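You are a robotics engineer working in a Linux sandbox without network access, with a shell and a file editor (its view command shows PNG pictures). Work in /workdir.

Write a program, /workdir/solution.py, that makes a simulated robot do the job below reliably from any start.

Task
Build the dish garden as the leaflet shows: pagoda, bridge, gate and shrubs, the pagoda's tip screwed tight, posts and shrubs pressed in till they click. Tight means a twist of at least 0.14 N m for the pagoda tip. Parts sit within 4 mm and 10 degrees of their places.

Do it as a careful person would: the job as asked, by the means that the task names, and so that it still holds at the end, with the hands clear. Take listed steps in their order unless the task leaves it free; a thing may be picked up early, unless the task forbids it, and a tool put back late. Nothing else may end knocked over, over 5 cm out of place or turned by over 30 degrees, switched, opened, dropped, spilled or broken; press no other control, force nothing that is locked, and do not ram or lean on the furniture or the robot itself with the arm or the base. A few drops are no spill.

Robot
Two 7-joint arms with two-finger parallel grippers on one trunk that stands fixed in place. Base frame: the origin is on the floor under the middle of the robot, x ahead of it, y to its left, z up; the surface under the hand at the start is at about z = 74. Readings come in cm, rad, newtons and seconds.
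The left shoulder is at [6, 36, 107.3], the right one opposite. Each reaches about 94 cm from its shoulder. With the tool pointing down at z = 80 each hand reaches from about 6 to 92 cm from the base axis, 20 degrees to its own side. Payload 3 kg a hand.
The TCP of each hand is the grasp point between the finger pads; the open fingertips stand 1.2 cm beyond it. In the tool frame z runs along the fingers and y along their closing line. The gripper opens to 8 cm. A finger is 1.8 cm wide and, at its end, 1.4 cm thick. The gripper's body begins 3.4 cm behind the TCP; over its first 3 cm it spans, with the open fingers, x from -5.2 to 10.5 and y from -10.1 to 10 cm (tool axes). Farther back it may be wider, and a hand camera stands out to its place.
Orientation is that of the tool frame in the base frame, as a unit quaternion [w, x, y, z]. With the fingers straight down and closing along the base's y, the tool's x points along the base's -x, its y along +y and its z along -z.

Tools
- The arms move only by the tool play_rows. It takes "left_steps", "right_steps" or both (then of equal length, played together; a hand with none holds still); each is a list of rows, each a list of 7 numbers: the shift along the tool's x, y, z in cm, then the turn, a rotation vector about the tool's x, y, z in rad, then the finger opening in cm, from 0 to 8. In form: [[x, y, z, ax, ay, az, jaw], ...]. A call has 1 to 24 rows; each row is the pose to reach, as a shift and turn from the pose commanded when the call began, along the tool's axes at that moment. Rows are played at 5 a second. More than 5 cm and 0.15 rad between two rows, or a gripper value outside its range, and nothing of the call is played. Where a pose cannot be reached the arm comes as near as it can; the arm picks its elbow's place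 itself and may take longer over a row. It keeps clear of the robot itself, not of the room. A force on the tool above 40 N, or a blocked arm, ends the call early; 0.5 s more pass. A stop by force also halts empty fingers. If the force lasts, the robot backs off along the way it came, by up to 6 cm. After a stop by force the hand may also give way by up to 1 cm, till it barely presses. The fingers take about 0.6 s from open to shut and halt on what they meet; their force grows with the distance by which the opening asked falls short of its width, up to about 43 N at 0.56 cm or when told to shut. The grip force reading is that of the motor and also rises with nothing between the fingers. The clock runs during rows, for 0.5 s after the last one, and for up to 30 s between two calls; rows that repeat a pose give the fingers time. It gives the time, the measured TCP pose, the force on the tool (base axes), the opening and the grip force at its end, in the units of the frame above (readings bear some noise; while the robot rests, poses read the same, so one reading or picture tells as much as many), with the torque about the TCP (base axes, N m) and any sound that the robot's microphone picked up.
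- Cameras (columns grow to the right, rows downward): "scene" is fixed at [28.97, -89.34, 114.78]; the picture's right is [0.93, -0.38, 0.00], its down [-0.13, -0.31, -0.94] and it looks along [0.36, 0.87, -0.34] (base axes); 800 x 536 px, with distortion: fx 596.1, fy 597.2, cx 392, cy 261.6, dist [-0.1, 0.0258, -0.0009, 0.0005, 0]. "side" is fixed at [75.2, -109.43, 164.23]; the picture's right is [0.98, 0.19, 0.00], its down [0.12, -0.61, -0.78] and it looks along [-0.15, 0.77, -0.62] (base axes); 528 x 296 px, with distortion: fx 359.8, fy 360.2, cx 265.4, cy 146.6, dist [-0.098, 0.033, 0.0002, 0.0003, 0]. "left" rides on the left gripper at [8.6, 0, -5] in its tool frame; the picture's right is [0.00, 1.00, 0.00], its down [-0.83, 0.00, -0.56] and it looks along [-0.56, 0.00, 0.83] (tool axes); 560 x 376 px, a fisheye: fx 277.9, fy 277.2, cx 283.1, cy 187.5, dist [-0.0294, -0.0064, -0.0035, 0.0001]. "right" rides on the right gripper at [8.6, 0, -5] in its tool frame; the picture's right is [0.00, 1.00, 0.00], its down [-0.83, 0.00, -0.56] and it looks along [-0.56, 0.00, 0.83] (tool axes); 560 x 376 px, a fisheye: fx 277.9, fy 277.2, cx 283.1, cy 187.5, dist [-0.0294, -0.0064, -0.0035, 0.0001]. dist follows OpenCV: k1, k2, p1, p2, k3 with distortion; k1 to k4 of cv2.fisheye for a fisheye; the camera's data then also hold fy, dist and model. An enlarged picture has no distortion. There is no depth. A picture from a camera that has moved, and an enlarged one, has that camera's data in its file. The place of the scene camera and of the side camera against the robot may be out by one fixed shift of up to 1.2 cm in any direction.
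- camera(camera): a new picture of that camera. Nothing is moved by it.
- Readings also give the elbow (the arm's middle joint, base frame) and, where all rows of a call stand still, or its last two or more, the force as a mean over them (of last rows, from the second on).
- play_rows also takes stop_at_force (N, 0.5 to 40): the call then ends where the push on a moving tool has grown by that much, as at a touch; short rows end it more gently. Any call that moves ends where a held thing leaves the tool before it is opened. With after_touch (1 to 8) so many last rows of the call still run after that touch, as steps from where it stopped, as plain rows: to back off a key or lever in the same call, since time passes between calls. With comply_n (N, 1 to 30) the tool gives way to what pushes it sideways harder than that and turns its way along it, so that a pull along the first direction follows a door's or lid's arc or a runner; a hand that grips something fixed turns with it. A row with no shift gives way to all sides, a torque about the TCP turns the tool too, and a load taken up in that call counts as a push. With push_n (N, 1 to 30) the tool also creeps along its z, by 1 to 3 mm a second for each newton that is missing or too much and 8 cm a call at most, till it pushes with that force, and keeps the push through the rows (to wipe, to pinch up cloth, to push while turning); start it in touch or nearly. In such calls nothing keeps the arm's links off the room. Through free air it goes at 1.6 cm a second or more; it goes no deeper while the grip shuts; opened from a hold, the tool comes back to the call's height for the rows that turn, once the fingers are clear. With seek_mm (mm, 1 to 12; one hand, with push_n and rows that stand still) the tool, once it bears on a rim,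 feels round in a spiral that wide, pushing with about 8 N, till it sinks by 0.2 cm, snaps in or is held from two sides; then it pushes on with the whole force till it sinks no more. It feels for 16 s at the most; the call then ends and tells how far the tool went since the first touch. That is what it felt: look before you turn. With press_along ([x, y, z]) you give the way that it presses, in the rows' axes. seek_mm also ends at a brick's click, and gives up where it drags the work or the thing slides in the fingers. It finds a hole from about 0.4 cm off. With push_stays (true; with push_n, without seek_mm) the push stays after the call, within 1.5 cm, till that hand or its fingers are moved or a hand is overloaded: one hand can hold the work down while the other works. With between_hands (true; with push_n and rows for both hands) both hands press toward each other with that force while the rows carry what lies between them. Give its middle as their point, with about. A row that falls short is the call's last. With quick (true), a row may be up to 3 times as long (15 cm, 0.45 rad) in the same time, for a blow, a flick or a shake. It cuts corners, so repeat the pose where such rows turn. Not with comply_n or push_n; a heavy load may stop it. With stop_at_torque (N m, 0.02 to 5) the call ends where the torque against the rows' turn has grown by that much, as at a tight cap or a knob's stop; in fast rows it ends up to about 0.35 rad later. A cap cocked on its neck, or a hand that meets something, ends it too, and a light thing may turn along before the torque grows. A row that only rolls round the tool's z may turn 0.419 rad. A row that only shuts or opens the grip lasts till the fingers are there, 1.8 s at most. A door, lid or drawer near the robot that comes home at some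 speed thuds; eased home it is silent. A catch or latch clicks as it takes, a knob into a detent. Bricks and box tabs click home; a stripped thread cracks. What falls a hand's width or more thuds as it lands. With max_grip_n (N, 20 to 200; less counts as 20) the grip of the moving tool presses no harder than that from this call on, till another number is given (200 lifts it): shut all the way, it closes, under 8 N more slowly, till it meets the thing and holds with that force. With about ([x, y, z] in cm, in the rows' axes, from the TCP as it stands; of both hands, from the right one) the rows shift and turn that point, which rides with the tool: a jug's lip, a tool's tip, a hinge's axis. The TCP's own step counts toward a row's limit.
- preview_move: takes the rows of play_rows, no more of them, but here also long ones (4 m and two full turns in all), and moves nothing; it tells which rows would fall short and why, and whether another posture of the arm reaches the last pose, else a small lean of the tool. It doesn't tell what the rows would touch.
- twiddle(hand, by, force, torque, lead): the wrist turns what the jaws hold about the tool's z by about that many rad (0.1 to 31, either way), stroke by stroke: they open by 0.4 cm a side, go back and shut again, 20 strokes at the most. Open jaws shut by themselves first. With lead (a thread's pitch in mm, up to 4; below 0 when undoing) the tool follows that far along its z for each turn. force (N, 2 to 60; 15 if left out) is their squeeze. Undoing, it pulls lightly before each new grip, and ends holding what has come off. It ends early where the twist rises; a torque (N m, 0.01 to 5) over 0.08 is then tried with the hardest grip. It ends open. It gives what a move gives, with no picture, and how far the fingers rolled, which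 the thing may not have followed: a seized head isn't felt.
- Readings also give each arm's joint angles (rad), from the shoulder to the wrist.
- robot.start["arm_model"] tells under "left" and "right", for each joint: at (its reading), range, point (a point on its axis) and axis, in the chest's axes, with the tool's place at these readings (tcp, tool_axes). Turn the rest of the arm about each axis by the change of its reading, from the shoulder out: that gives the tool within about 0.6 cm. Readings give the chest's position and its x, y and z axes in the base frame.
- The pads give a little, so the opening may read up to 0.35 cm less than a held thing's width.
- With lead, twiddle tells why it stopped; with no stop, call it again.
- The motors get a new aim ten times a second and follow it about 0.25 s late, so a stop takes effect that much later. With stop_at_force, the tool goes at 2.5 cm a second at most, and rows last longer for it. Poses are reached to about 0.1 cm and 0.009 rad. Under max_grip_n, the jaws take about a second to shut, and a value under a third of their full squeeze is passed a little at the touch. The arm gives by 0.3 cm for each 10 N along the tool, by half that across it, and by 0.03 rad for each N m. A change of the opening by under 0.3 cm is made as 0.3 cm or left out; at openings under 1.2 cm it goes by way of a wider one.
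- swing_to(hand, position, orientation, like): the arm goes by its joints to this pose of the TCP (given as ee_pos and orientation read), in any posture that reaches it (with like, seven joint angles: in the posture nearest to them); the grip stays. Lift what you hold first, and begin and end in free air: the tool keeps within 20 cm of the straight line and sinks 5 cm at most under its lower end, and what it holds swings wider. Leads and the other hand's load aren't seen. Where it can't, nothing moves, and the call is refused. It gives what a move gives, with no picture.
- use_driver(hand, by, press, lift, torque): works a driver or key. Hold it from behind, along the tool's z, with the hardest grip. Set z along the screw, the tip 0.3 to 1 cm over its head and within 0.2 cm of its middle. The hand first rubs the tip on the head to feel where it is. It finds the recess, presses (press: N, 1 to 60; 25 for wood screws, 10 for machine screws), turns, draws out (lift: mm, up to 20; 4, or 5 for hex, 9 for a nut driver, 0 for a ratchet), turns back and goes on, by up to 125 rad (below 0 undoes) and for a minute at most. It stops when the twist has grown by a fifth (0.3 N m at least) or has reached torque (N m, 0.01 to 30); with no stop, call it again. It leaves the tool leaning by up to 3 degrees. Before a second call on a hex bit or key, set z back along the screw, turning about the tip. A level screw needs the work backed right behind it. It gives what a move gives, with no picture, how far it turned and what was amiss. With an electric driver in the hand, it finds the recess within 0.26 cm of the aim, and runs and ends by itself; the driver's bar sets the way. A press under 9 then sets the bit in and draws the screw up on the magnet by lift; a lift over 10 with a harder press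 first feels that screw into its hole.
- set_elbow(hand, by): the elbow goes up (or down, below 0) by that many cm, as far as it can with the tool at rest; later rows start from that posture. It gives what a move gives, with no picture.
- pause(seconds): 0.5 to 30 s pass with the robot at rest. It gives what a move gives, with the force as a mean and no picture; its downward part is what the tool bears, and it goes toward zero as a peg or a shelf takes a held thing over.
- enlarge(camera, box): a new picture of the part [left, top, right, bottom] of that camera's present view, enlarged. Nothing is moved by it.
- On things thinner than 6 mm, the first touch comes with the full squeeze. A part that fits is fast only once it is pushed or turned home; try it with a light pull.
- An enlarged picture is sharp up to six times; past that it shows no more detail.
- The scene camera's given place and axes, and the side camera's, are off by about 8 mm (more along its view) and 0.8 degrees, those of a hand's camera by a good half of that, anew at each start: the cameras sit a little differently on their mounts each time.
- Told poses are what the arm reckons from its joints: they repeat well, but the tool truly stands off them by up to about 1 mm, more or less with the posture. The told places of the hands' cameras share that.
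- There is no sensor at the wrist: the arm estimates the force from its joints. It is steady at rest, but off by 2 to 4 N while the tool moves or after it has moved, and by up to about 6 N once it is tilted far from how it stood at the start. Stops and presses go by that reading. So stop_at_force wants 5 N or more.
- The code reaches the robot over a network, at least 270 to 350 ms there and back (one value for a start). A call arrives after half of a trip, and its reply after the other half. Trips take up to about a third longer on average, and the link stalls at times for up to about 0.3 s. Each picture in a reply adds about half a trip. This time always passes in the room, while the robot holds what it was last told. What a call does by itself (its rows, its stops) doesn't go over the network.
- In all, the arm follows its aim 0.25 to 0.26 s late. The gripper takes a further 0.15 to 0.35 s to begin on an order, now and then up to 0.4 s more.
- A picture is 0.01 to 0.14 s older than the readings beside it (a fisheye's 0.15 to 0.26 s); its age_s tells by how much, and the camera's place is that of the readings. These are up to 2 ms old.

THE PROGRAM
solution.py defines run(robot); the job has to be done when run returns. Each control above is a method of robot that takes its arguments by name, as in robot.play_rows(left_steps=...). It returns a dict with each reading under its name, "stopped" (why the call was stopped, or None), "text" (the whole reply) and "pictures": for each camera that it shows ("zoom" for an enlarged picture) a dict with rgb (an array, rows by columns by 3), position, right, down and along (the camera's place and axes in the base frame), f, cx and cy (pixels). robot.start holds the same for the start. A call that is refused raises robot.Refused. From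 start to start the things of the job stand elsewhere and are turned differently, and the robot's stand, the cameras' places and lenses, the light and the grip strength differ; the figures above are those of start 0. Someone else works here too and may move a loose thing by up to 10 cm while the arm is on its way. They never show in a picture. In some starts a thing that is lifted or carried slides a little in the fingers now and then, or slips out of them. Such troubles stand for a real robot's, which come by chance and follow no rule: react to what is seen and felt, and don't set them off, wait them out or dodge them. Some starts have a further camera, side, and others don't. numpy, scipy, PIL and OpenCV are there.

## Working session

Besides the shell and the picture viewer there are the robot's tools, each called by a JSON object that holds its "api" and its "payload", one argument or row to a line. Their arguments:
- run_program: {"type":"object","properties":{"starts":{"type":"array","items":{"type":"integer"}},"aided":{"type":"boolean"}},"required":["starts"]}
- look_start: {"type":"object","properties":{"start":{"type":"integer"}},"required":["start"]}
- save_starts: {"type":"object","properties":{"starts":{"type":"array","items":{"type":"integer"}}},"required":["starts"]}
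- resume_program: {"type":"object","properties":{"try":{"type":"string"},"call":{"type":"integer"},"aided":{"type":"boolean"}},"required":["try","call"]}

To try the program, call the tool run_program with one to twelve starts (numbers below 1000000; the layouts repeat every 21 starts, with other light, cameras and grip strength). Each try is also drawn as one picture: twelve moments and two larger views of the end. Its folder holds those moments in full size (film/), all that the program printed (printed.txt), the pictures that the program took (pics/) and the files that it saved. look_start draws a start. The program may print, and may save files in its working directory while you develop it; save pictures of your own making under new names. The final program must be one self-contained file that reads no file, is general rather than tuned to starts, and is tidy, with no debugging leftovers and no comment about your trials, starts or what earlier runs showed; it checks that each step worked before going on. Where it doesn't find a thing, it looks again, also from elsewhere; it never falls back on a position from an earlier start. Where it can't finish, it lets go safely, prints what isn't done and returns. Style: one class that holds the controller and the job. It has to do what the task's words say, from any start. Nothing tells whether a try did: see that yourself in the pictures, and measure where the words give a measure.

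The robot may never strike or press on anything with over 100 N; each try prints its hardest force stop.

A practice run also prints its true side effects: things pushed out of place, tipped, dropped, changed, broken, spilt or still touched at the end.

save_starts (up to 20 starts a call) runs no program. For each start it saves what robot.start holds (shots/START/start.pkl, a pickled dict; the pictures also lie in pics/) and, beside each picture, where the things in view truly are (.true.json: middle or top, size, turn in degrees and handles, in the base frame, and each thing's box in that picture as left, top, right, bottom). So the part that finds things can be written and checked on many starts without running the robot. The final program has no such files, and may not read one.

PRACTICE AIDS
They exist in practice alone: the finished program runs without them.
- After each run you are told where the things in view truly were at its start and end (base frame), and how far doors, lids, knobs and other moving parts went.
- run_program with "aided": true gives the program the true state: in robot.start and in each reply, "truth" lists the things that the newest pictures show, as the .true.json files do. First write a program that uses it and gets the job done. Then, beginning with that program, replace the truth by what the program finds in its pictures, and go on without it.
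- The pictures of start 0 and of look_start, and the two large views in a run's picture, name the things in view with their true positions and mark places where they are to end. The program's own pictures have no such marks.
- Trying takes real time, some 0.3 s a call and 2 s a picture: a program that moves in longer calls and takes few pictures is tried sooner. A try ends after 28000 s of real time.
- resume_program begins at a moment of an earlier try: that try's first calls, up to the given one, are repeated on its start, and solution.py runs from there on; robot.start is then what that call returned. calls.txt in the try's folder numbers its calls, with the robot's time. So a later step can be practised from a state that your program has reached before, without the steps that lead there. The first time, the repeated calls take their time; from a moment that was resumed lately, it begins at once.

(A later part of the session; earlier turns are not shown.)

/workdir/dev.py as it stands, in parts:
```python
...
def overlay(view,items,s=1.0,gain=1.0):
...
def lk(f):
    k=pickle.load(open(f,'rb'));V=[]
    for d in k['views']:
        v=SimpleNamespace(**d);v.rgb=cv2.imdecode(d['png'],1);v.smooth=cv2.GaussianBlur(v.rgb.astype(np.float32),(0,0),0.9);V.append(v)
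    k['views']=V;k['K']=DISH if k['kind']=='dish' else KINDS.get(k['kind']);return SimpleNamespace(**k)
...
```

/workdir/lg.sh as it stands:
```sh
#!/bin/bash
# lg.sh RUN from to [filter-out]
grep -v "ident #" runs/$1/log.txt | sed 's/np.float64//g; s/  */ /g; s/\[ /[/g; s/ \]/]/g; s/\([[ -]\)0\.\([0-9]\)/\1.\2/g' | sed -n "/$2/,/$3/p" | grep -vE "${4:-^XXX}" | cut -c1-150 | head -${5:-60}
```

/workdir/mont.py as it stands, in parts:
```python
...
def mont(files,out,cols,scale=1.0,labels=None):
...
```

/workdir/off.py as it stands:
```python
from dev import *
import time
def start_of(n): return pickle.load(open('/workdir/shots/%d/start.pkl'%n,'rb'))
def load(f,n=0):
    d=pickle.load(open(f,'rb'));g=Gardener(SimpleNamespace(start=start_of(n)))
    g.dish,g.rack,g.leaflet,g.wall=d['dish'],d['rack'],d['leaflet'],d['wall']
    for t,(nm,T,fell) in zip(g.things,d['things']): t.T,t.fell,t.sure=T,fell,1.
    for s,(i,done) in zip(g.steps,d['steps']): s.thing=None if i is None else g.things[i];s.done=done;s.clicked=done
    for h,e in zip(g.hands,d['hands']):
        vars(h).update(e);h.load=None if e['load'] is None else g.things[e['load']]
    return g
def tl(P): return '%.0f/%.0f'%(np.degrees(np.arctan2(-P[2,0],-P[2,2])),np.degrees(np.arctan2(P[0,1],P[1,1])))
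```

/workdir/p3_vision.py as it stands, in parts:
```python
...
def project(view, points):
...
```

```bash
cd /workdir; for r in 84 85 89 93; do echo "--- $r"; ./lg.sh 040_start$r "DROP.*railing" "can't" "reg |withdraw" 30; done; grep -h "slipped" runs/03[4-9]*/log.txt | sed 's/Trying again: the //; s/ slipped.*//' | sort | uniq -c | tr '\n' ';'; ls -d runs/03[4-9]* | wc -l; grep -l "slipped" runs/03[4-9]*/log.txt | wc -l
```

```text
--- 84
 DROP #341 railing [66.56 24.45 86.27]
 TRUTH #342 bridge railing [68.1 25.6 76.8] -120.0 72
 LOSE #343 railing [66.53 24.46 86.27]
Trying again: the railing slipped out of the fingers.
 confirm #345 railing .21 d [-.8 -1.22 -0.] .8
 reident railing .34 [68.5 25.3 76.18] tilt 90
 find_parts #372 []
== #372 t908 railing plan inf 5.0s
== #372 t908 railing plan .59 left w0.5 15/97 seat 15/91 .2s
 confirm #376 railing .99 d [.07 .06 0.] .4
 TRUTH #380 bridge railing [67.3 39.1 81.9] -97.0 0
 held #381 True l .57 w .51 d(tool) [-.14 .02 -.16] [.01 -2.02 .06]
 plan .02 left w0.5 15/97 seat 13/91 .0s
 TRUTH #382 bridge railing [66.7 -1.3 83.] -91.0 2
 held #384 True l .51 r .39 w .51 d(tool) [.19 -.02 .09] [-.02 1.95 -0.]
 lower left .05 [.07 -0.] calls 2 F [-.3 .2 3.1]
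 TRUTH #391 bridge railing [66.8 -1.3 80.2] -91.0 0
 check #394 True ev .34 fill 1.00 1.00 [.01 -.02 .01] .2
== #394 t958 railing plan inf 4.9s
Trying again: the railing can't be reached.
--- 85
 DROP #314 railing [72.06 12.97 86.34]
 TRUTH #315 bridge railing [73.4 14.9 74.2] 4.0 90
 LOSE #316 railing [72.06 12.97 86.34]
Trying again: the railing slipped out of the fingers.
 confirm #318 railing .11 d [-1.09 -.5 0.] .8
 reident railing .00
 find_parts #321 []
== #321 t782 railing plan inf 4.8s
== #321 t782 railing plan .57 left w0.5 15/90 seat 15/89 .2s
 confirm #324 railing .95 d [.18 .06 -0.] .5
 TRUTH #328 bridge railing [74.4 33. 81.9] -90.0 0
 held #329 True l .64 w .52 d(tool) [-.12 -.04 -.15] [0. -1.78 -.02]
 plan .02 left w0.5 15/90 seat 13/89 .0s
 TRUTH #330 bridge railing [67. -1.8 83.] -90.0 2
 held #332 True l .57 r .37 w .52 d(tool) [.14 -.07 .14] [-0. 1.81 -.03]
 lower left -.02 [-.03 0.] calls 2 F [.2 .8 1.]
 TRUTH #339 bridge railing [67.2 -1.8 80.2] -89.0 1
 check #342 True ev .36 fill 1.00 1.00 [.03 .01 -.03] .5
== #342 t832 railing plan inf 6.0s
Trying again: the railing can't be reached.
--- 89
 DROP #330 railing [73.05 17.07 86.34]
 TRUTH #331 bridge railing [73.7 16.9 77.9] -90.0 24
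 TRUTH #331 bridge railing [74.7 17. 78.] -90.0 10
 LOSE #332 railing [73.05 17.07 86.34]
Trying again: the railing slipped out of the fingers.
 confirm #334 railing .11 d [-1.16 .65 -0.] .3
 reident railing .00
 find_parts #372 [('railing', False)]
== #372 t886 railing plan .68 left w0.5 -42/90 seat -42/-92 .2s
 confirm #375 railing .98 d [.49 -.08 -0.] .6
 TRUTH #377 bridge railing [73.9 16.9 77.8] -90.0 28
 TRUTH #377 bridge railing [74.9 17. 78.1] -90.0 16
 TRUTH #378 bridge railing [75.1 17. 78.2] -90.0 25
 TRUTH #379 bridge railing [75.5 17. 78.] -88.0 5
 TRUTH #379 gate post [68.3 26.2 79.2] 92.0 0
 TRUTH #379 gate post [68.6 20.3 79.2] 95.0 0
 TRUTH #380 bridge railing [74.3 16.9 78.] -88.0 6
 TRUTH #381 bridge railing [72.8 16.9 76.2] -89.0 90
 LOSE #381 railing [75.01 17.01 78.07]
Trying again: the railing was not caught.
 confirm #383 railing .92 d [.87 .12 0.] .8
 confirm #384 railing .13 d [-1. .71 -0.] .0
 reident railing .00
 find_parts #387 []
== #387 t923 railing plan .75 left w0.5 -28/89 seat -28/-92 .2s
== #387 t923 railing plan inf 7.6s
 confirm #390 railing .99 d [-.12 -.04 0.] 1.0
 TRUTH #393 bridge railing [72.6 16.9 76.2] -89.0 90
 TRUTH #393 gate post [68.4 20.4 79.2] 94.0 0
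 TRUTH #394 bridge railing [75.4 17.1 82.] -88.0 0
--- 93
 DROP #352 railing [75.51 18.19 86.27]
 TRUTH #353 bridge railing [81.8 18. 75.8] 126.0 148
 #353 l [75.34 18.29 87.34] F [1.1 -.7 -1.6] w 1.99 | | thud
 LOSE #354 railing [75.56 18.2 86.3]
Trying again: the railing slipped out of the fingers.
 confirm #356 railing .13 d [-1.22 -.51 0.] .2
 reident railing .00
 #369 r [34.47 -9.9 102.66] F [.5 1.2 .2] w .0 | | 
 find_parts #396 [('railing', False)]
== #396 t977 railing plan .58 left w0.5 15/90 seat 15/96 .2s
 confirm #399 railing .99 d [-.01 .05 0.] .1
 TRUTH #403 bridge railing [78.9 38. 82.1] -90.0 0
 held #404 True l .66 w .5 d(tool) [.32 -.05 -.13] [.03 1.39 -.03]
 plan .16 left w0.5 15/90 seat 17/96 .0s
 TRUTH #405 bridge railing [69.1 2.3 83.] -96.0 1
 held #407 True l .69 r .36 w .5 d(tool) [-.36 -0. .11] [.05 -.97 .01]
 held #413 True l .72 r .34 w .5 d(tool) [-.03 0. 0.] [.02 -.21 .05]
 lower left .05 [.05 -.02] calls 2 F [1. .1 .1]
 TRUTH #420 bridge railing [69.1 2.7 80.2] -96.0 0
 check #423 True ev .36 fill 1.00 1.00 [-.04 -.06 .04] 1.7
 confirm #425 railing .15 d [-1.21 -.54 0.] .3
 reident railing .00
 confirm #426 railing .16 d [-.67 .69 -0.] .2
 reident railing .00
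 find_parts #462 [('railing', False)]
Trying again: the railing can't be found.
      1 deck;      2 green shrub;      2 large roof;      3 large storey;      1 lintel;      3 medium roof;      2 plinth;      1 post;      2 railing;      2 red shrub;      2 small roof;      2 small storey;      1 tip;48
15
```

```bash
cd /workdir && for r in 84 85 89 93; do grep "ident #.*railing" runs/040_start$r/log.txt | head -5 | sed 's/  */ /g' | tr '\n' ';'; echo; done; cat > t39.py <<'E'
from off import *
ims=[];lab=[]
for r,lo,hi,p in (('84',343,372,(68.1,25.6,76.8)),('85',316,321,(73.4,14.9,74.2)),('89',332,372,(73.7,16.9,77.9)),('89',381,388,(72.6,16.9,76.2)),('93',354,396,(81.8,18,75.8))):
    c=0
    for f in sorted(glob.glob('runs/040_start%s/k*_id.pk'%r)):
        n=int(f.split('/k')[-1][:4])
        if not lo<=n<=hi: continue
        k=lk(f);v=k.views[0]
        if np.linalg.norm(project(v,np.array(p))[0]-k.uv)>90: continue
        im=overlay(v,[(k.K.shape,k.T)] if k.T is not None else [],320/v.rgb.shape[0],np.clip(120/np.median(v.rgb),1,2));ims.append(im[:320,:320]);lab.append('%s#%d %.2f'%(r,n,k.merit));c+=1
        if c==3: break
mont(ims,'v/a.png',5,1,lab)
E
python3 t39.py
```

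```text
 ident #372 railing 0.74 [67.92 25.66 76.18] tilt 90;
 ident #321 railing 0.76 [73.47 14.89 74.23] tilt 90;
 ident #359 railing 0.46 [75.09 17.15 78.03] tilt 0; ident #387 railing 0.73 [72.91 16.86 76.18] tilt 90;
```

View /workdir/v/a.png

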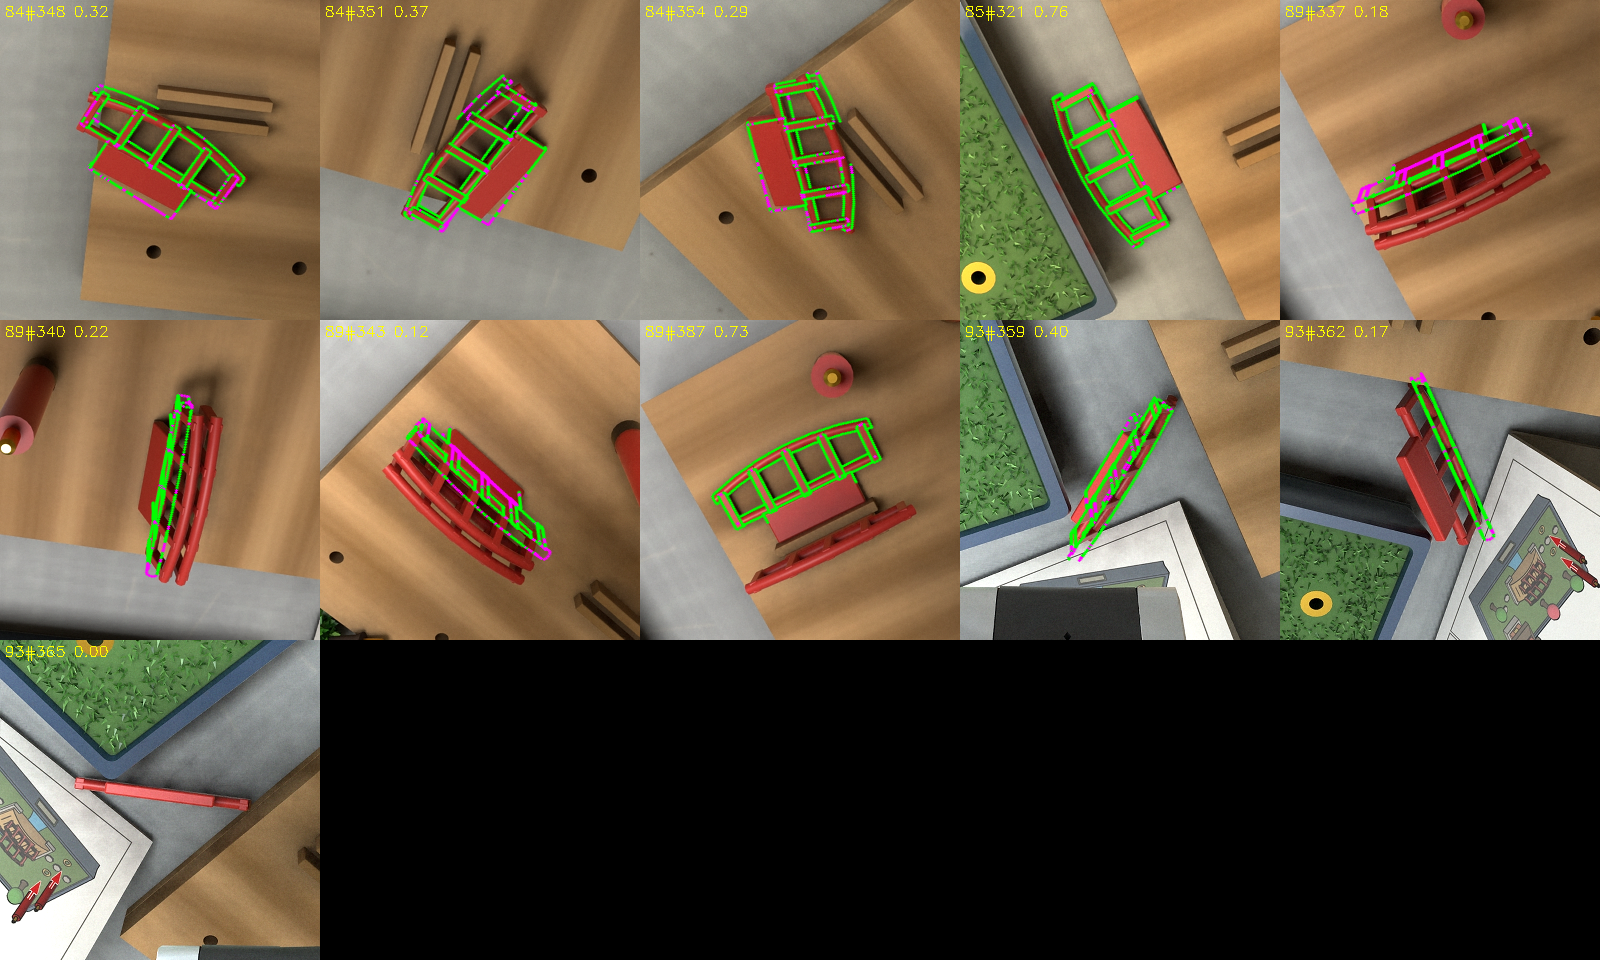

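```bash
cd /workdir && wc -l p*_*.py && ls runs | tail -25
```

```text
   103 p1_geometry.py
   155 p2_shapes.py
   238 p3_vision.py
   177 p4_arm.py
   223 p5_kinds.py
   229 p6_finder.py
   964 p7_job.py
  2089 total
038_start52
038_start53
038_start54
038_start55
038_start57
038_start58
038_start59
039_start63
039_start64
039_start65
039_start66
039_start67
039_start74
039_start75
039_start77
040_start84
040_start85
040_start86
040_start89
040_start90
040_start91
040_start92
040_start93
040_start94
040_start98
```

```bash
cd /workdir && cat p7_*.py | head -420
```

```text
# -------------------------------------------------------------------------------------- job

class Setback(Exception):
    """Something did not go as planned; the job looks again and plans anew."""


def cheapest(plans):
    return min(plans, key=lambda plan: plan.cost)


class Gardener:
    """The controller of both hands, and the job."""

    def __init__(self, robot):
        self.robot, start = robot, robot.start
        chest = frame(start["chest position"], start["chest axes"])
        self.hands = [SimpleNamespace(name=name, side=side, arm=make_arm(start["arm_model"][name], chest), load=None,
                                      firm=True, jaw=start[name + "_gripper_width"]) for name, side in zip(HANDS, (1, -1))]
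        self.clicked = False
        self.read(start)
        for hand in self.hands:
            hand.lens = make_view(start["pictures"][hand.name])
            hand.mount, hand.eye, hand.white = inv(hand.T) @ hand.lens.told, np.eye(4), None
        self.dish = self.rack = self.leaflet = None
        self.wall = 55.0
        self.steps = leaflet_steps()
        self.things = [SimpleNamespace(name=step.name, kind=KINDS[step.name], T=None, last=None, fell=False, sure=0.0,
                                       moves=0) for step in self.steps]
        self.surveyed, self.searched, self.shunned = False, False, []
        self.chance = np.random.default_rng(0)

    # ---------------------------------------------------------------------------- controls

    def read(self, reply):
        self.reply = reply
        self.clicked |= "snap" in str(reply.get("heard"))
        for hand in self.hands:
            w, *xyz = reply[hand.name + "_orientation"]
            hand.T = pose(reply[hand.name + "_ee_pos"], Rotation.from_quat([*xyz, w]).as_rotvec())
            hand.joints = np.array(reply[hand.name + "_joint angles"])
            hand.width = reply[hand.name + "_gripper_width"]
        for hand in self.hands:
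            if hand.load:
                hand.load.T = hand.T @ hand.grasp
                if hand.width < 0.25:
                    thing, hand.load = hand.load, None
                    self.lose(thing, "slipped out of the fingers", fell=True)

    def lose(self, thing, why, fell=False):
        thing.last, thing.T, thing.sure = centre(thing.kind, thing.T), None, 0.0
        thing.fell |= fell
        self.searched = False
        raise Setback(f"the {thing.name} {why}")

    def call(self, control, **arguments):
        try:
            return getattr(self.robot, control)(**arguments)
        except self.robot.Refused as refusal:
            raise Setback(f"{control} was refused: {refusal}") from None

    def play(self, hand, poses, jaw=None, **options):
        """Move through the poses. Returns whether the last one was reached."""
        hand.jaw = hand.jaw if jaw is None else jaw
        for chunk in (poses[i:i + 24] for i in range(0, len(poses), 24)):
            steps = [inv(hand.T) @ T for T in chunk]
            rows = [[*T[:3, 3].tolist(), *rotvec_of(T).tolist(), float(hand.jaw)] for T in steps]
            self.read(self.call("play_rows", **{hand.name + "_steps": rows}, **options))
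            if hand.load and "left the tool" in str(self.reply["stopped"]):
                self.play(hand, [hand.T] * 16)
                raise Setback(f"the {hand.load.name} shifted in the fingers")
            if self.reply["stopped"] or gap(hand.T, chunk[-1]) > 0.8 or twist(hand.T, chunk[-1]) > 1.1:
                return False
        return True

    def go(self, hand, T, step=3.5, jaw=None, **options):
        return self.play(hand, line(hand.T, T, step) + [T], jaw, **options)

    def approach(self, hand, P):
        """Move gently to P. The force reading is rough, so a stop counts only if it comes twice, and not at the outset."""
        start = hand.T
        for force in (7, 8, 11, 15, 20):
            before = hand.T
            if self.go(hand, P, 0.3, stop_at_force=force) or gap(hand.T, P) < 0.3:
                return True
            if gap(hand.T, before) < 0.3 and gap(hand.T, start) > 0.8:
                break
        return False

    def rise(self, hand, by):
        return self.go(hand, moved(hand.T, Z * by), 1.5)

    def back_off(self, hand):
        """Rise till the fingers, at any opening, or the part in them are clear of everything."""
        boxes = boxes_at(hand.grasp, hand.load.kind.boxes) if hand.load else [box(1.8, 11, -3.5, 1.2)]
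        lifts = np.arange(4.0, 18.0)
        room = clearance([moved(hand.T, Z * z) for z in lifts], boxes, self.obstacles(hand.load))
        self.rise(hand, lifts[np.argmax(room > 0.6)])

    def settle(self, hand, T):
        for _ in range(4):
            self.play(hand, line(hand.T, T, 1.0) + [T, T])
            if gap(hand.T, T) < 0.035:
                break

    def set_jaw(self, hand, jaw, **options):
        self.play(hand, [hand.T] * 2, jaw, **options)

    def other(self, hand):
        return self.hands[hand is self.hands[0]]

    # ----------------------------------------------------------------------------- the room

    def fixtures(self):
        pairs = ((DISH, self.dish), (RACK, self.rack), (LEAFLET, self.leaflet))
        return [(kind, T) for kind, T in pairs if T is not None]

    def thing_boxes(self, *skip):
        return [b for thing in self.things if thing.T is not None and all(thing is not s for s in skip)
                for b in boxes_at(thing.T, thing.kind.boxes)]

    def parts_at(self, kind, T):
        return [thing for thing in self.things if thing.kind is kind and thing.T is not None and gap(thing.T, T) < 1]

    def obstacles(self, *skip):
        room = [box(300, 300, TABLE - 20, TABLE), box(300, 10, TABLE, 170, y=self.wall + 5)]
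        return room + [b for kind, T in self.fixtures() for b in boxes_at(T, kind.boxes)] + self.thing_boxes(*skip)

    def arm_boxes(self, hand, T=None):
        """The hand and the forearm as they stand, or as they would at T."""
        joints = [hand.joints] if T is None else natural(hand.arm, [T])[0]
        return (boxes_at(hand.T if T is None else T, body_boxes() + finger_boxes(hand.width))
                + boxes_at(forearm_poses(hand.arm, np.array(joints))[0], FOREARM))

    def arm_room(self, hand, joints, obstacles, far=3.0):
        """For each posture, the forearm's gap to the obstacles, or the elbow's to the wall, which it may drift toward."""
        elbow = forward(hand.arm, joints)[2][:, 3, 1] + 5 * np.abs(joints[:, 2])
        return np.minimum(clearance(forearm_poses(hand.arm, joints), FOREARM, obstacles, far), 2 * (self.wall - 13 - elbow))

    def floors(self, point, doubt):
        """The levels on which something within doubt of a point may lie."""
        levels = [TABLE]
        for T, half, level in ((self.dish, (15, 10), LAWN), (self.rack, (10.5, 10.2), 1.95)):
            outside = 9.0 if T is None else (np.abs(carry(inv(T), point)[:2]) - half).max()
            levels = [TABLE + level] if outside < -doubt else levels + [TABLE + level] * int(outside < doubt)
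        return levels

    def loose(self, name=None):
        return [thing for thing in self.things
                if name in (None, thing.name) and all(step.thing is not thing for step in self.steps)]

    def base(self, step):
        """What the step's part is fitted into: the thing if it is one, its kind and pose, and the part's goal."""
        if step.name != "railing":
            return None, DISH, self.dish, self.dish @ step.seat
        deck = next(s for s in self.steps if s.name == "deck")
        return deck.thing, deck.thing.kind, deck.thing.T, deck.thing.T @ inv(deck.seat) @ step.seat

    def goal(self, step):
        return self.base(step)[3]

    def aim(self, step):
        """The pose in which the part goes in. A far railing uses its slot's play to lean toward the arms."""
        goal = self.goal(step)
        return goal @ turn(X, 3 * np.sign(goal[0, 1]) * (step.name == "railing" and goal[0, 3] > 79.5))

    # ------------------------------------------------------------------------------- moving

    def rate(self, hand, poses, widths, skip, rise):
        """A cost for going down to each tool pose from rise above it; inf where that can't be done."""
        poses, obstacles = np.array(poses), self.obstacles(skip)
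        widths = np.broadcast_to(widths, len(poses))
        keys = np.round(np.c_[poses.reshape(-1, 16), widths] * 40).astype(int)
        _, first, back = np.unique(keys, axis=0, return_index=True, return_inverse=True)
        poses, widths = poses[first], widths[first]
        cost = np.where(poses[:, 2, 2] < 0.1, 0.0, np.inf)
        for lift, width in itertools.product((0, rise / 2, rise), np.unique(widths)):
            index = np.flatnonzero(np.isfinite(cost) & (widths == width))
            if len(index):
                lifted = shift(z=lift) @ poses[index]
                room = np.minimum(clearance(lifted, body_boxes(), obstacles, 1.5) / 1.5,
                                  3 * clearance(lifted, finger_boxes(width + 0.7), obstacles, 0.5))
                cost[index] = np.maximum(cost[index], np.interp(room, (-0.15, 0.1, 1), (8, 0.9, 0), left=np.inf))
        for lift in (0, rise):
            index = np.flatnonzero(np.isfinite(cost))
            if len(index):
                joints, posture = natural(hand.arm, shift(z=lift) @ poses[index])
                room = self.arm_room(hand, joints, obstacles)
                cost[index] += np.where(room > 0, posture / 2 + np.maximum(0, 1.5 - room) / 3, np.inf)
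        for name, T in self.shunned:
            cost += 1.5 * (name == hand.name) * (np.abs((poses - T) * [12, 12, 12, 1]).max((1, 2)) < 2.2)
        return (cost + 0.015 * np.maximum(0, -hand.side * poses[:, 1, 3]))[back.ravel()]

    def find_path(self, hand, start, joints, target, then):
        """The lowest clear way to the target from which the arm can go on through then: (path, joints)."""
        other = self.arm_boxes(self.other(hand))
        obstacles = self.obstacles(hand.load) + [(B, half, margin + 1.5) for B, half, margin in other]
        boxes = body_boxes() + finger_boxes(hand.width if hand.load else max(hand.jaw, hand.width))
        boxes += boxes_at(hand.grasp, hand.load.kind.boxes) if hand.load else []
        limit = natural(hand.arm, [[target, *then][-1]])[1][0] + 0.7
        ends = clearance([start, target], boxes, obstacles)
        low, top = sorted((start[2, 3], target[2, 3]))
        for z in [low, (low + top) / 2, top] + [top + h for h in (3, 6, 10, 15, 21, 28) if top + h < 116]:
            A, B = (moved(T, Z * max(0, z - T[2, 3])) for T in (start, target))
            for ease in (1, 0.5, 0.25):
                legs = line(start, A, 3), route(hand.arm, A, B, ease), line(B, target, 3)
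                path = [T for leg in legs for T in leg]
                dense = [blend(a, b, s) for a, b in zip([start] + path, path) for s in (1 / 3, 2 / 3, 1)]
                aside = np.array([[np.linalg.norm((T - E)[:2, 3]) + twist(T, E) / 10 for E in (start, target)]
                                  for T in dense])
                if (clearance(dense, boxes, obstacles) < (ends - 0.15 + 0.3 * aside).min(1).clip(max=1.5)).any():
                    continue
                postures, cost = follow(hand.arm, joints, path + list(then))
                if np.isfinite(cost).all() and cost[-1] < limit and self.arm_room(hand, postures, obstacles).min() > 0:
                    return path, postures[len(path) - 1]
        return None, None

    def way(self, hand, target, then=()):
        """A clear path to the target, by way of a high spot if need be, or None."""
        path = self.find_path(hand, hand.T, hand.joints, target, then)[0]
        for x, y, z in ((52, 24, 104), (44, 34, 110), (62, 30, 108)):
            if path is None:
                hub = tool_at((x, hand.side * y, z))
                first, joints = self.find_path(hand, hand.T, hand.joints, hub, ())
                second = first and self.find_path(hand, hub, joints, target, then)[0]
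                path = second and first + second
        return path

    def withdraw(self, hand):
        """Take a hand back to its own side, if there is a way."""
        for y in (min(hand.side * 54, self.wall - 14), hand.side * 38):
            if (path := self.way(hand, tool_at((42, y, 110)))) and self.play(hand, path):
                return

    def travel(self, hand, target, then=(), jaw=None):
        if gap(hand.T, target) < 0.5 and twist(hand.T, target) < 1 and jaw in (None, hand.jaw):
            return
        hand.jaw = hand.jaw if jaw is None else jaw
        other, path = self.other(hand), self.way(hand, target, then)
        for remedy in (lambda: self.raise_elbow(hand), lambda: other.load or self.withdraw(other),
                       lambda: self.turn_ahead(hand, target), lambda: self.unwind(hand)):
            if path is None:
                remedy()
                path = self.way(hand, target, then)
        if path is None or not self.play(hand, path + [target]):
            self.shunned += [(hand.name, T) for T in [target, *then[-1:]]]
            raise Setback(f"the {hand.name} hand did not get to its place")

    def raise_elbow(self, hand):
        if abs(hand.joints[2]) > 0.3:
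            self.read(self.call("set_elbow", hand=hand.name, by=25))

    def turn_ahead(self, hand, target):
        """Turn the hand as the target wants it, in free air; the elbow drifts aside in a long turn, and is raised again."""
        self.play(hand, self.way(hand, pose((52, hand.side * 20, 106), rotvec_of(target))) or [])
        self.raise_elbow(hand)

    def unwind(self, hand):
        """Bring the arm back into its usual posture, high over its own side of the table."""
        self.rise(hand, max(0.1, 104 - hand.T[2, 3]))
        hub = tool_at((50, hand.side * 28, 108))
        *xyz, w = Rotation.from_matrix(hub[:3, :3]).as_quat().tolist()
        self.read(self.call("swing_to", hand=hand.name, position=hub[:3, 3].tolist(), orientation=[w, *xyz],
                            like=natural(hand.arm, [hub])[0][0].tolist()))

    def aimed(self, hand, point, spin, tilt, distance):
        """The tool pose from which the hand's camera looks at a point."""
        T = tool_at((0, 0, 0), spin, tilt)
        return moved(T, point - carry(T @ hand.mount, Z * distance))

    def park(self, hand, work, kind, T):
        """Take the hand out of the way of the other's work poses, to where it best adds to that one's view of a part at T."""
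        other, focus = self.other(hand), T[:3, 3] - Z
        busy = [self.arm_boxes(other, P) for P in work]
        spots = [hand.T] + [self.aimed(hand, focus, hand.side * spin, tilt, distance) for spin in range(-140, 61, 20)
                            for tilt in (8, 30) for distance in (30, 40, 52)]
        joints, posture = natural(hand.arm, spots)
        obstacles = sum(busy, self.obstacles(other.load))
        room = np.minimum(clearance(spots, body_boxes() + finger_boxes(0), obstacles, 6),
                          self.arm_room(hand, joints, obstacles, 6))
        cost = np.where(room > 2, (6 - room) / 4 + posture / 3, np.inf)
        solids = [box_solid(*b) for b in self.thing_boxes(*self.parts_at(kind, T), other.load) + busy[-1]]
        known = np.diag([6, 400, 6, 9000, 60, 9000] if kind.long else [16, 16, 16, 130, 130, 130])
        known = known + insight(altered(other.lens, T=work[-1] @ other.mount, screens=solids), kind.shape, T)
        for k in np.flatnonzero(np.isfinite(cost)):
            eye = spots[k] @ hand.mount
            doubt = np.diag(np.linalg.inv(known + insight(altered(hand.lens, T=eye, screens=solids), kind.shape, T)))
            cost[k] += ((12 + 12 * kind.long) * np.sqrt(doubt @ [1, 1, 0.3, 4, 4, 0])
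                        + 3 * (angle(focus - eye[:3, 3], eye[:3, 2]) > 20)
                        + 0.25 * (k > 0) + 0.01 * max(0, 15 - hand.side * spots[k][1, 3]))
        hand.jaw = 0.0
        for k in np.argsort(cost)[:5]:
            path = k and np.isfinite(cost[k]) and self.way(hand, spots[k])
            if (k == 0 and np.isfinite(cost[0])) or (path and self.play(hand, path + [spots[k]])):
                return
        self.withdraw(hand)

    def make_room(self, hand, T):
        """Withdraw the other hand if it is in the way of this one's pose T."""
        if clearance([np.eye(4)], self.arm_boxes(hand, T), self.arm_boxes(self.other(hand)), 7)[0] < 5:
            self.withdraw(self.other(hand))

    def watch(self, hand, point, spin, tilt, distance):
        """Point the hand's camera at a point, if the arm can. Returns whether it did."""
        T = self.aimed(hand, point, spin, tilt, distance)
        if self.rate(hand, [T], 0.0, None, 2)[0] > 4:
            return False
        self.make_room(hand, T)
        self.travel(hand, T, jaw=0.0)
        return True

    # ------------------------------------------------------------------------------ looking

    def view_of(self, hand, picture, skip):
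        """A picture with the solids that hide parts of it: the hands and all known things but skip."""
        boxes = boxes_at(hand.T, finger_boxes(hand.width + 0.2) + body_boxes()[:1]) + self.arm_boxes(self.other(hand))
        view = make_view(picture, hand.eye, hand.white, hand.name)
        view.screens = screens_in(view, boxes + self.thing_boxes(*skip))
        return view

    def photo(self, hand, *skip):
        return self.view_of(hand, self.call("camera", camera=hand.name)["pictures"][hand.name], skip)

    def zoom(self, hand, point, radius, *skip):
        """An enlarged view of what lies within radius of the point."""
        lens = hand.lens
        lens.T = hand.T @ hand.mount @ hand.eye
        size = np.array(lens.rgb.shape[1::-1])
        half = np.clip(lens.fx * radius / np.linalg.norm(point - lens.T[:3, 3]), size[0] / 12, size[1] / 2 - 2)
        middle = np.clip(project(lens, point)[0], half + 1, size - half - 1)
        reply = self.call("enlarge", camera=hand.name, box=[int(v) for v in (*(middle - half), *(middle + half))])
        return self.view_of(hand, reply["pictures"]["zoom"], skip)

    def close_up(self, hand, point, radius, *skip):
        """An enlarged view in which the dish, the rack and the leaflet hide things too."""
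        view = self.zoom(hand, point, radius, *skip)
        view.screens += screens_in(view, [b for kind, T in self.fixtures() for b in boxes_at(T, kind.boxes)])
        return view

    def lookouts(self):
        """Poses from which the hand cameras see the table; the first four see all of it."""
        spots = ((56, 18, 108, 0, -10), (68, 38, 106, 0, 0), (44, 36, 104, 0, -20), (76, 22, 108, 50, -15),
                 (62, 34, 104, -70, 0), (78, 42, 104, -35, 0))
        return [(hand, tool_at((x, hand.side * y, z), hand.side * spin, tilt))
                for x, y, z, spin, tilt in spots for hand in self.hands]

    def lookouts_near(self, point):
        """Poses from which the hand cameras see what lies round a point, from up to three sides."""
        spots = []
        for spin, tilt in ((0, -20), (-80, -10), (70, -10)):
            options = [(hand, self.aimed(hand, np.r_[point[:2], TABLE], hand.side * (spin + more), tilt, distance))
                       for hand in self.hands for more in (0, -25) for distance in (33, 40)]
            costs = [self.rate(hand, [T], 0.0, None, 2)[0] for hand, T in options]
            spots += [options[np.argmin(costs)]] if min(costs) < 4 else []
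        return spots

    def look_out(self, hand, T):
        self.make_room(hand, T)
        self.travel(hand, T, jaw=0.0)
        view = self.photo(hand, *self.doubtful())
        if hand.white is None:
            view.white = hand.white = table_colour(view)
        view.chart = colour_map(view)
        return view

    def find_fixtures(self, views):
        self.wall = find_wall(views)
        if self.rack is None or not any(step.tries for step in self.steps if step.name == "railing"):
            self.rack = find_board(views, RACK, "wood", 1.95, self.wall - 1)
        self.leaflet = find_leaflet(views, self.dish)

    def survey(self):
        """Find the dish, the rack, the leaflet and the wall, and calibrate the cameras on the dish."""
        views, dish = [], None
        for count, (hand, T) in enumerate(self.lookouts(), 1):
            views.append(self.look_out(hand, T))
            dish = find_board(views, DISH, "lawn", LAWN, self.wall) if count >= 4 else None
            if dish is not None:
                self.move_dish(dish)
                self.find_fixtures(views)
                if self.rack is not None and self.leaflet is not None:
                    break
        if dish is None:
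            raise Setback("the dish is nowhere to be seen")
        self.calibrate_cameras()
        for view in views:
            view.T = view.told @ self.hands[HANDS.index(view.name)].eye
            view.chart = colour_map(view)
        self.find_fixtures(views)
        self.surveyed = True

    def calibrate_cameras(self):
        middle, views = carry(self.dish, Z * LAWN), []
        for hand in self.hands:
            for spin, tilt, distance in ((0, -20, 31), (50, -20, 32), (-85, -10, 33), (-30, 15, 44)):
                if any(self.watch(hand, middle, hand.side * spin, tilt + 4 * more, distance + more) for more in (0, 3, 6, 9)):
                    views.append(self.zoom(hand, middle, 17))
        sightings = [sight_dish(view, self.dish) for view in views]
        clear = [(view, T) for view, (T, share) in zip(views, sightings) if share > 0.85]
        if any(sum(view.name == hand.name for view, _ in clear) < 2 for hand in self.hands):
            raise Setback("the dish does not show clearly")
        dish, eyes = calibrate(*zip(*clear), DISH.shape, self.dish)
        self.move_dish(dish)
        for hand, eye in zip(self.hands, eyes):
            hand.eye = eye

    def confirm(self, hand, thing):
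        """Measure a resting part anew with one camera. Returns whether it is still about there."""
        kind, point = thing.kind, centre(thing.kind, thing.T)
        view = self.close_up(hand, point, kind.radius + 1.5, thing)
        merit, T = refine(view, kind, thing.T, 0.7)
        if merit < 0.8:
            crown = (kind.leafy * min(thing.sure, 0.8) * filled(view, kind, thing.T), thing.T)
            merit, T = max((merit, T), crown, identify(view, project(view, point)[0], kind, self.floors, True, 0.4),
                           key=lambda found: found[0])
        there = merit > (0.35 if np.linalg.norm(centre(kind, T) - point) < 0.7 else 0.6)
        if there:
            thing.T, thing.sure = unrolled(kind, T), merit
        return there

    def find_parts(self):
```

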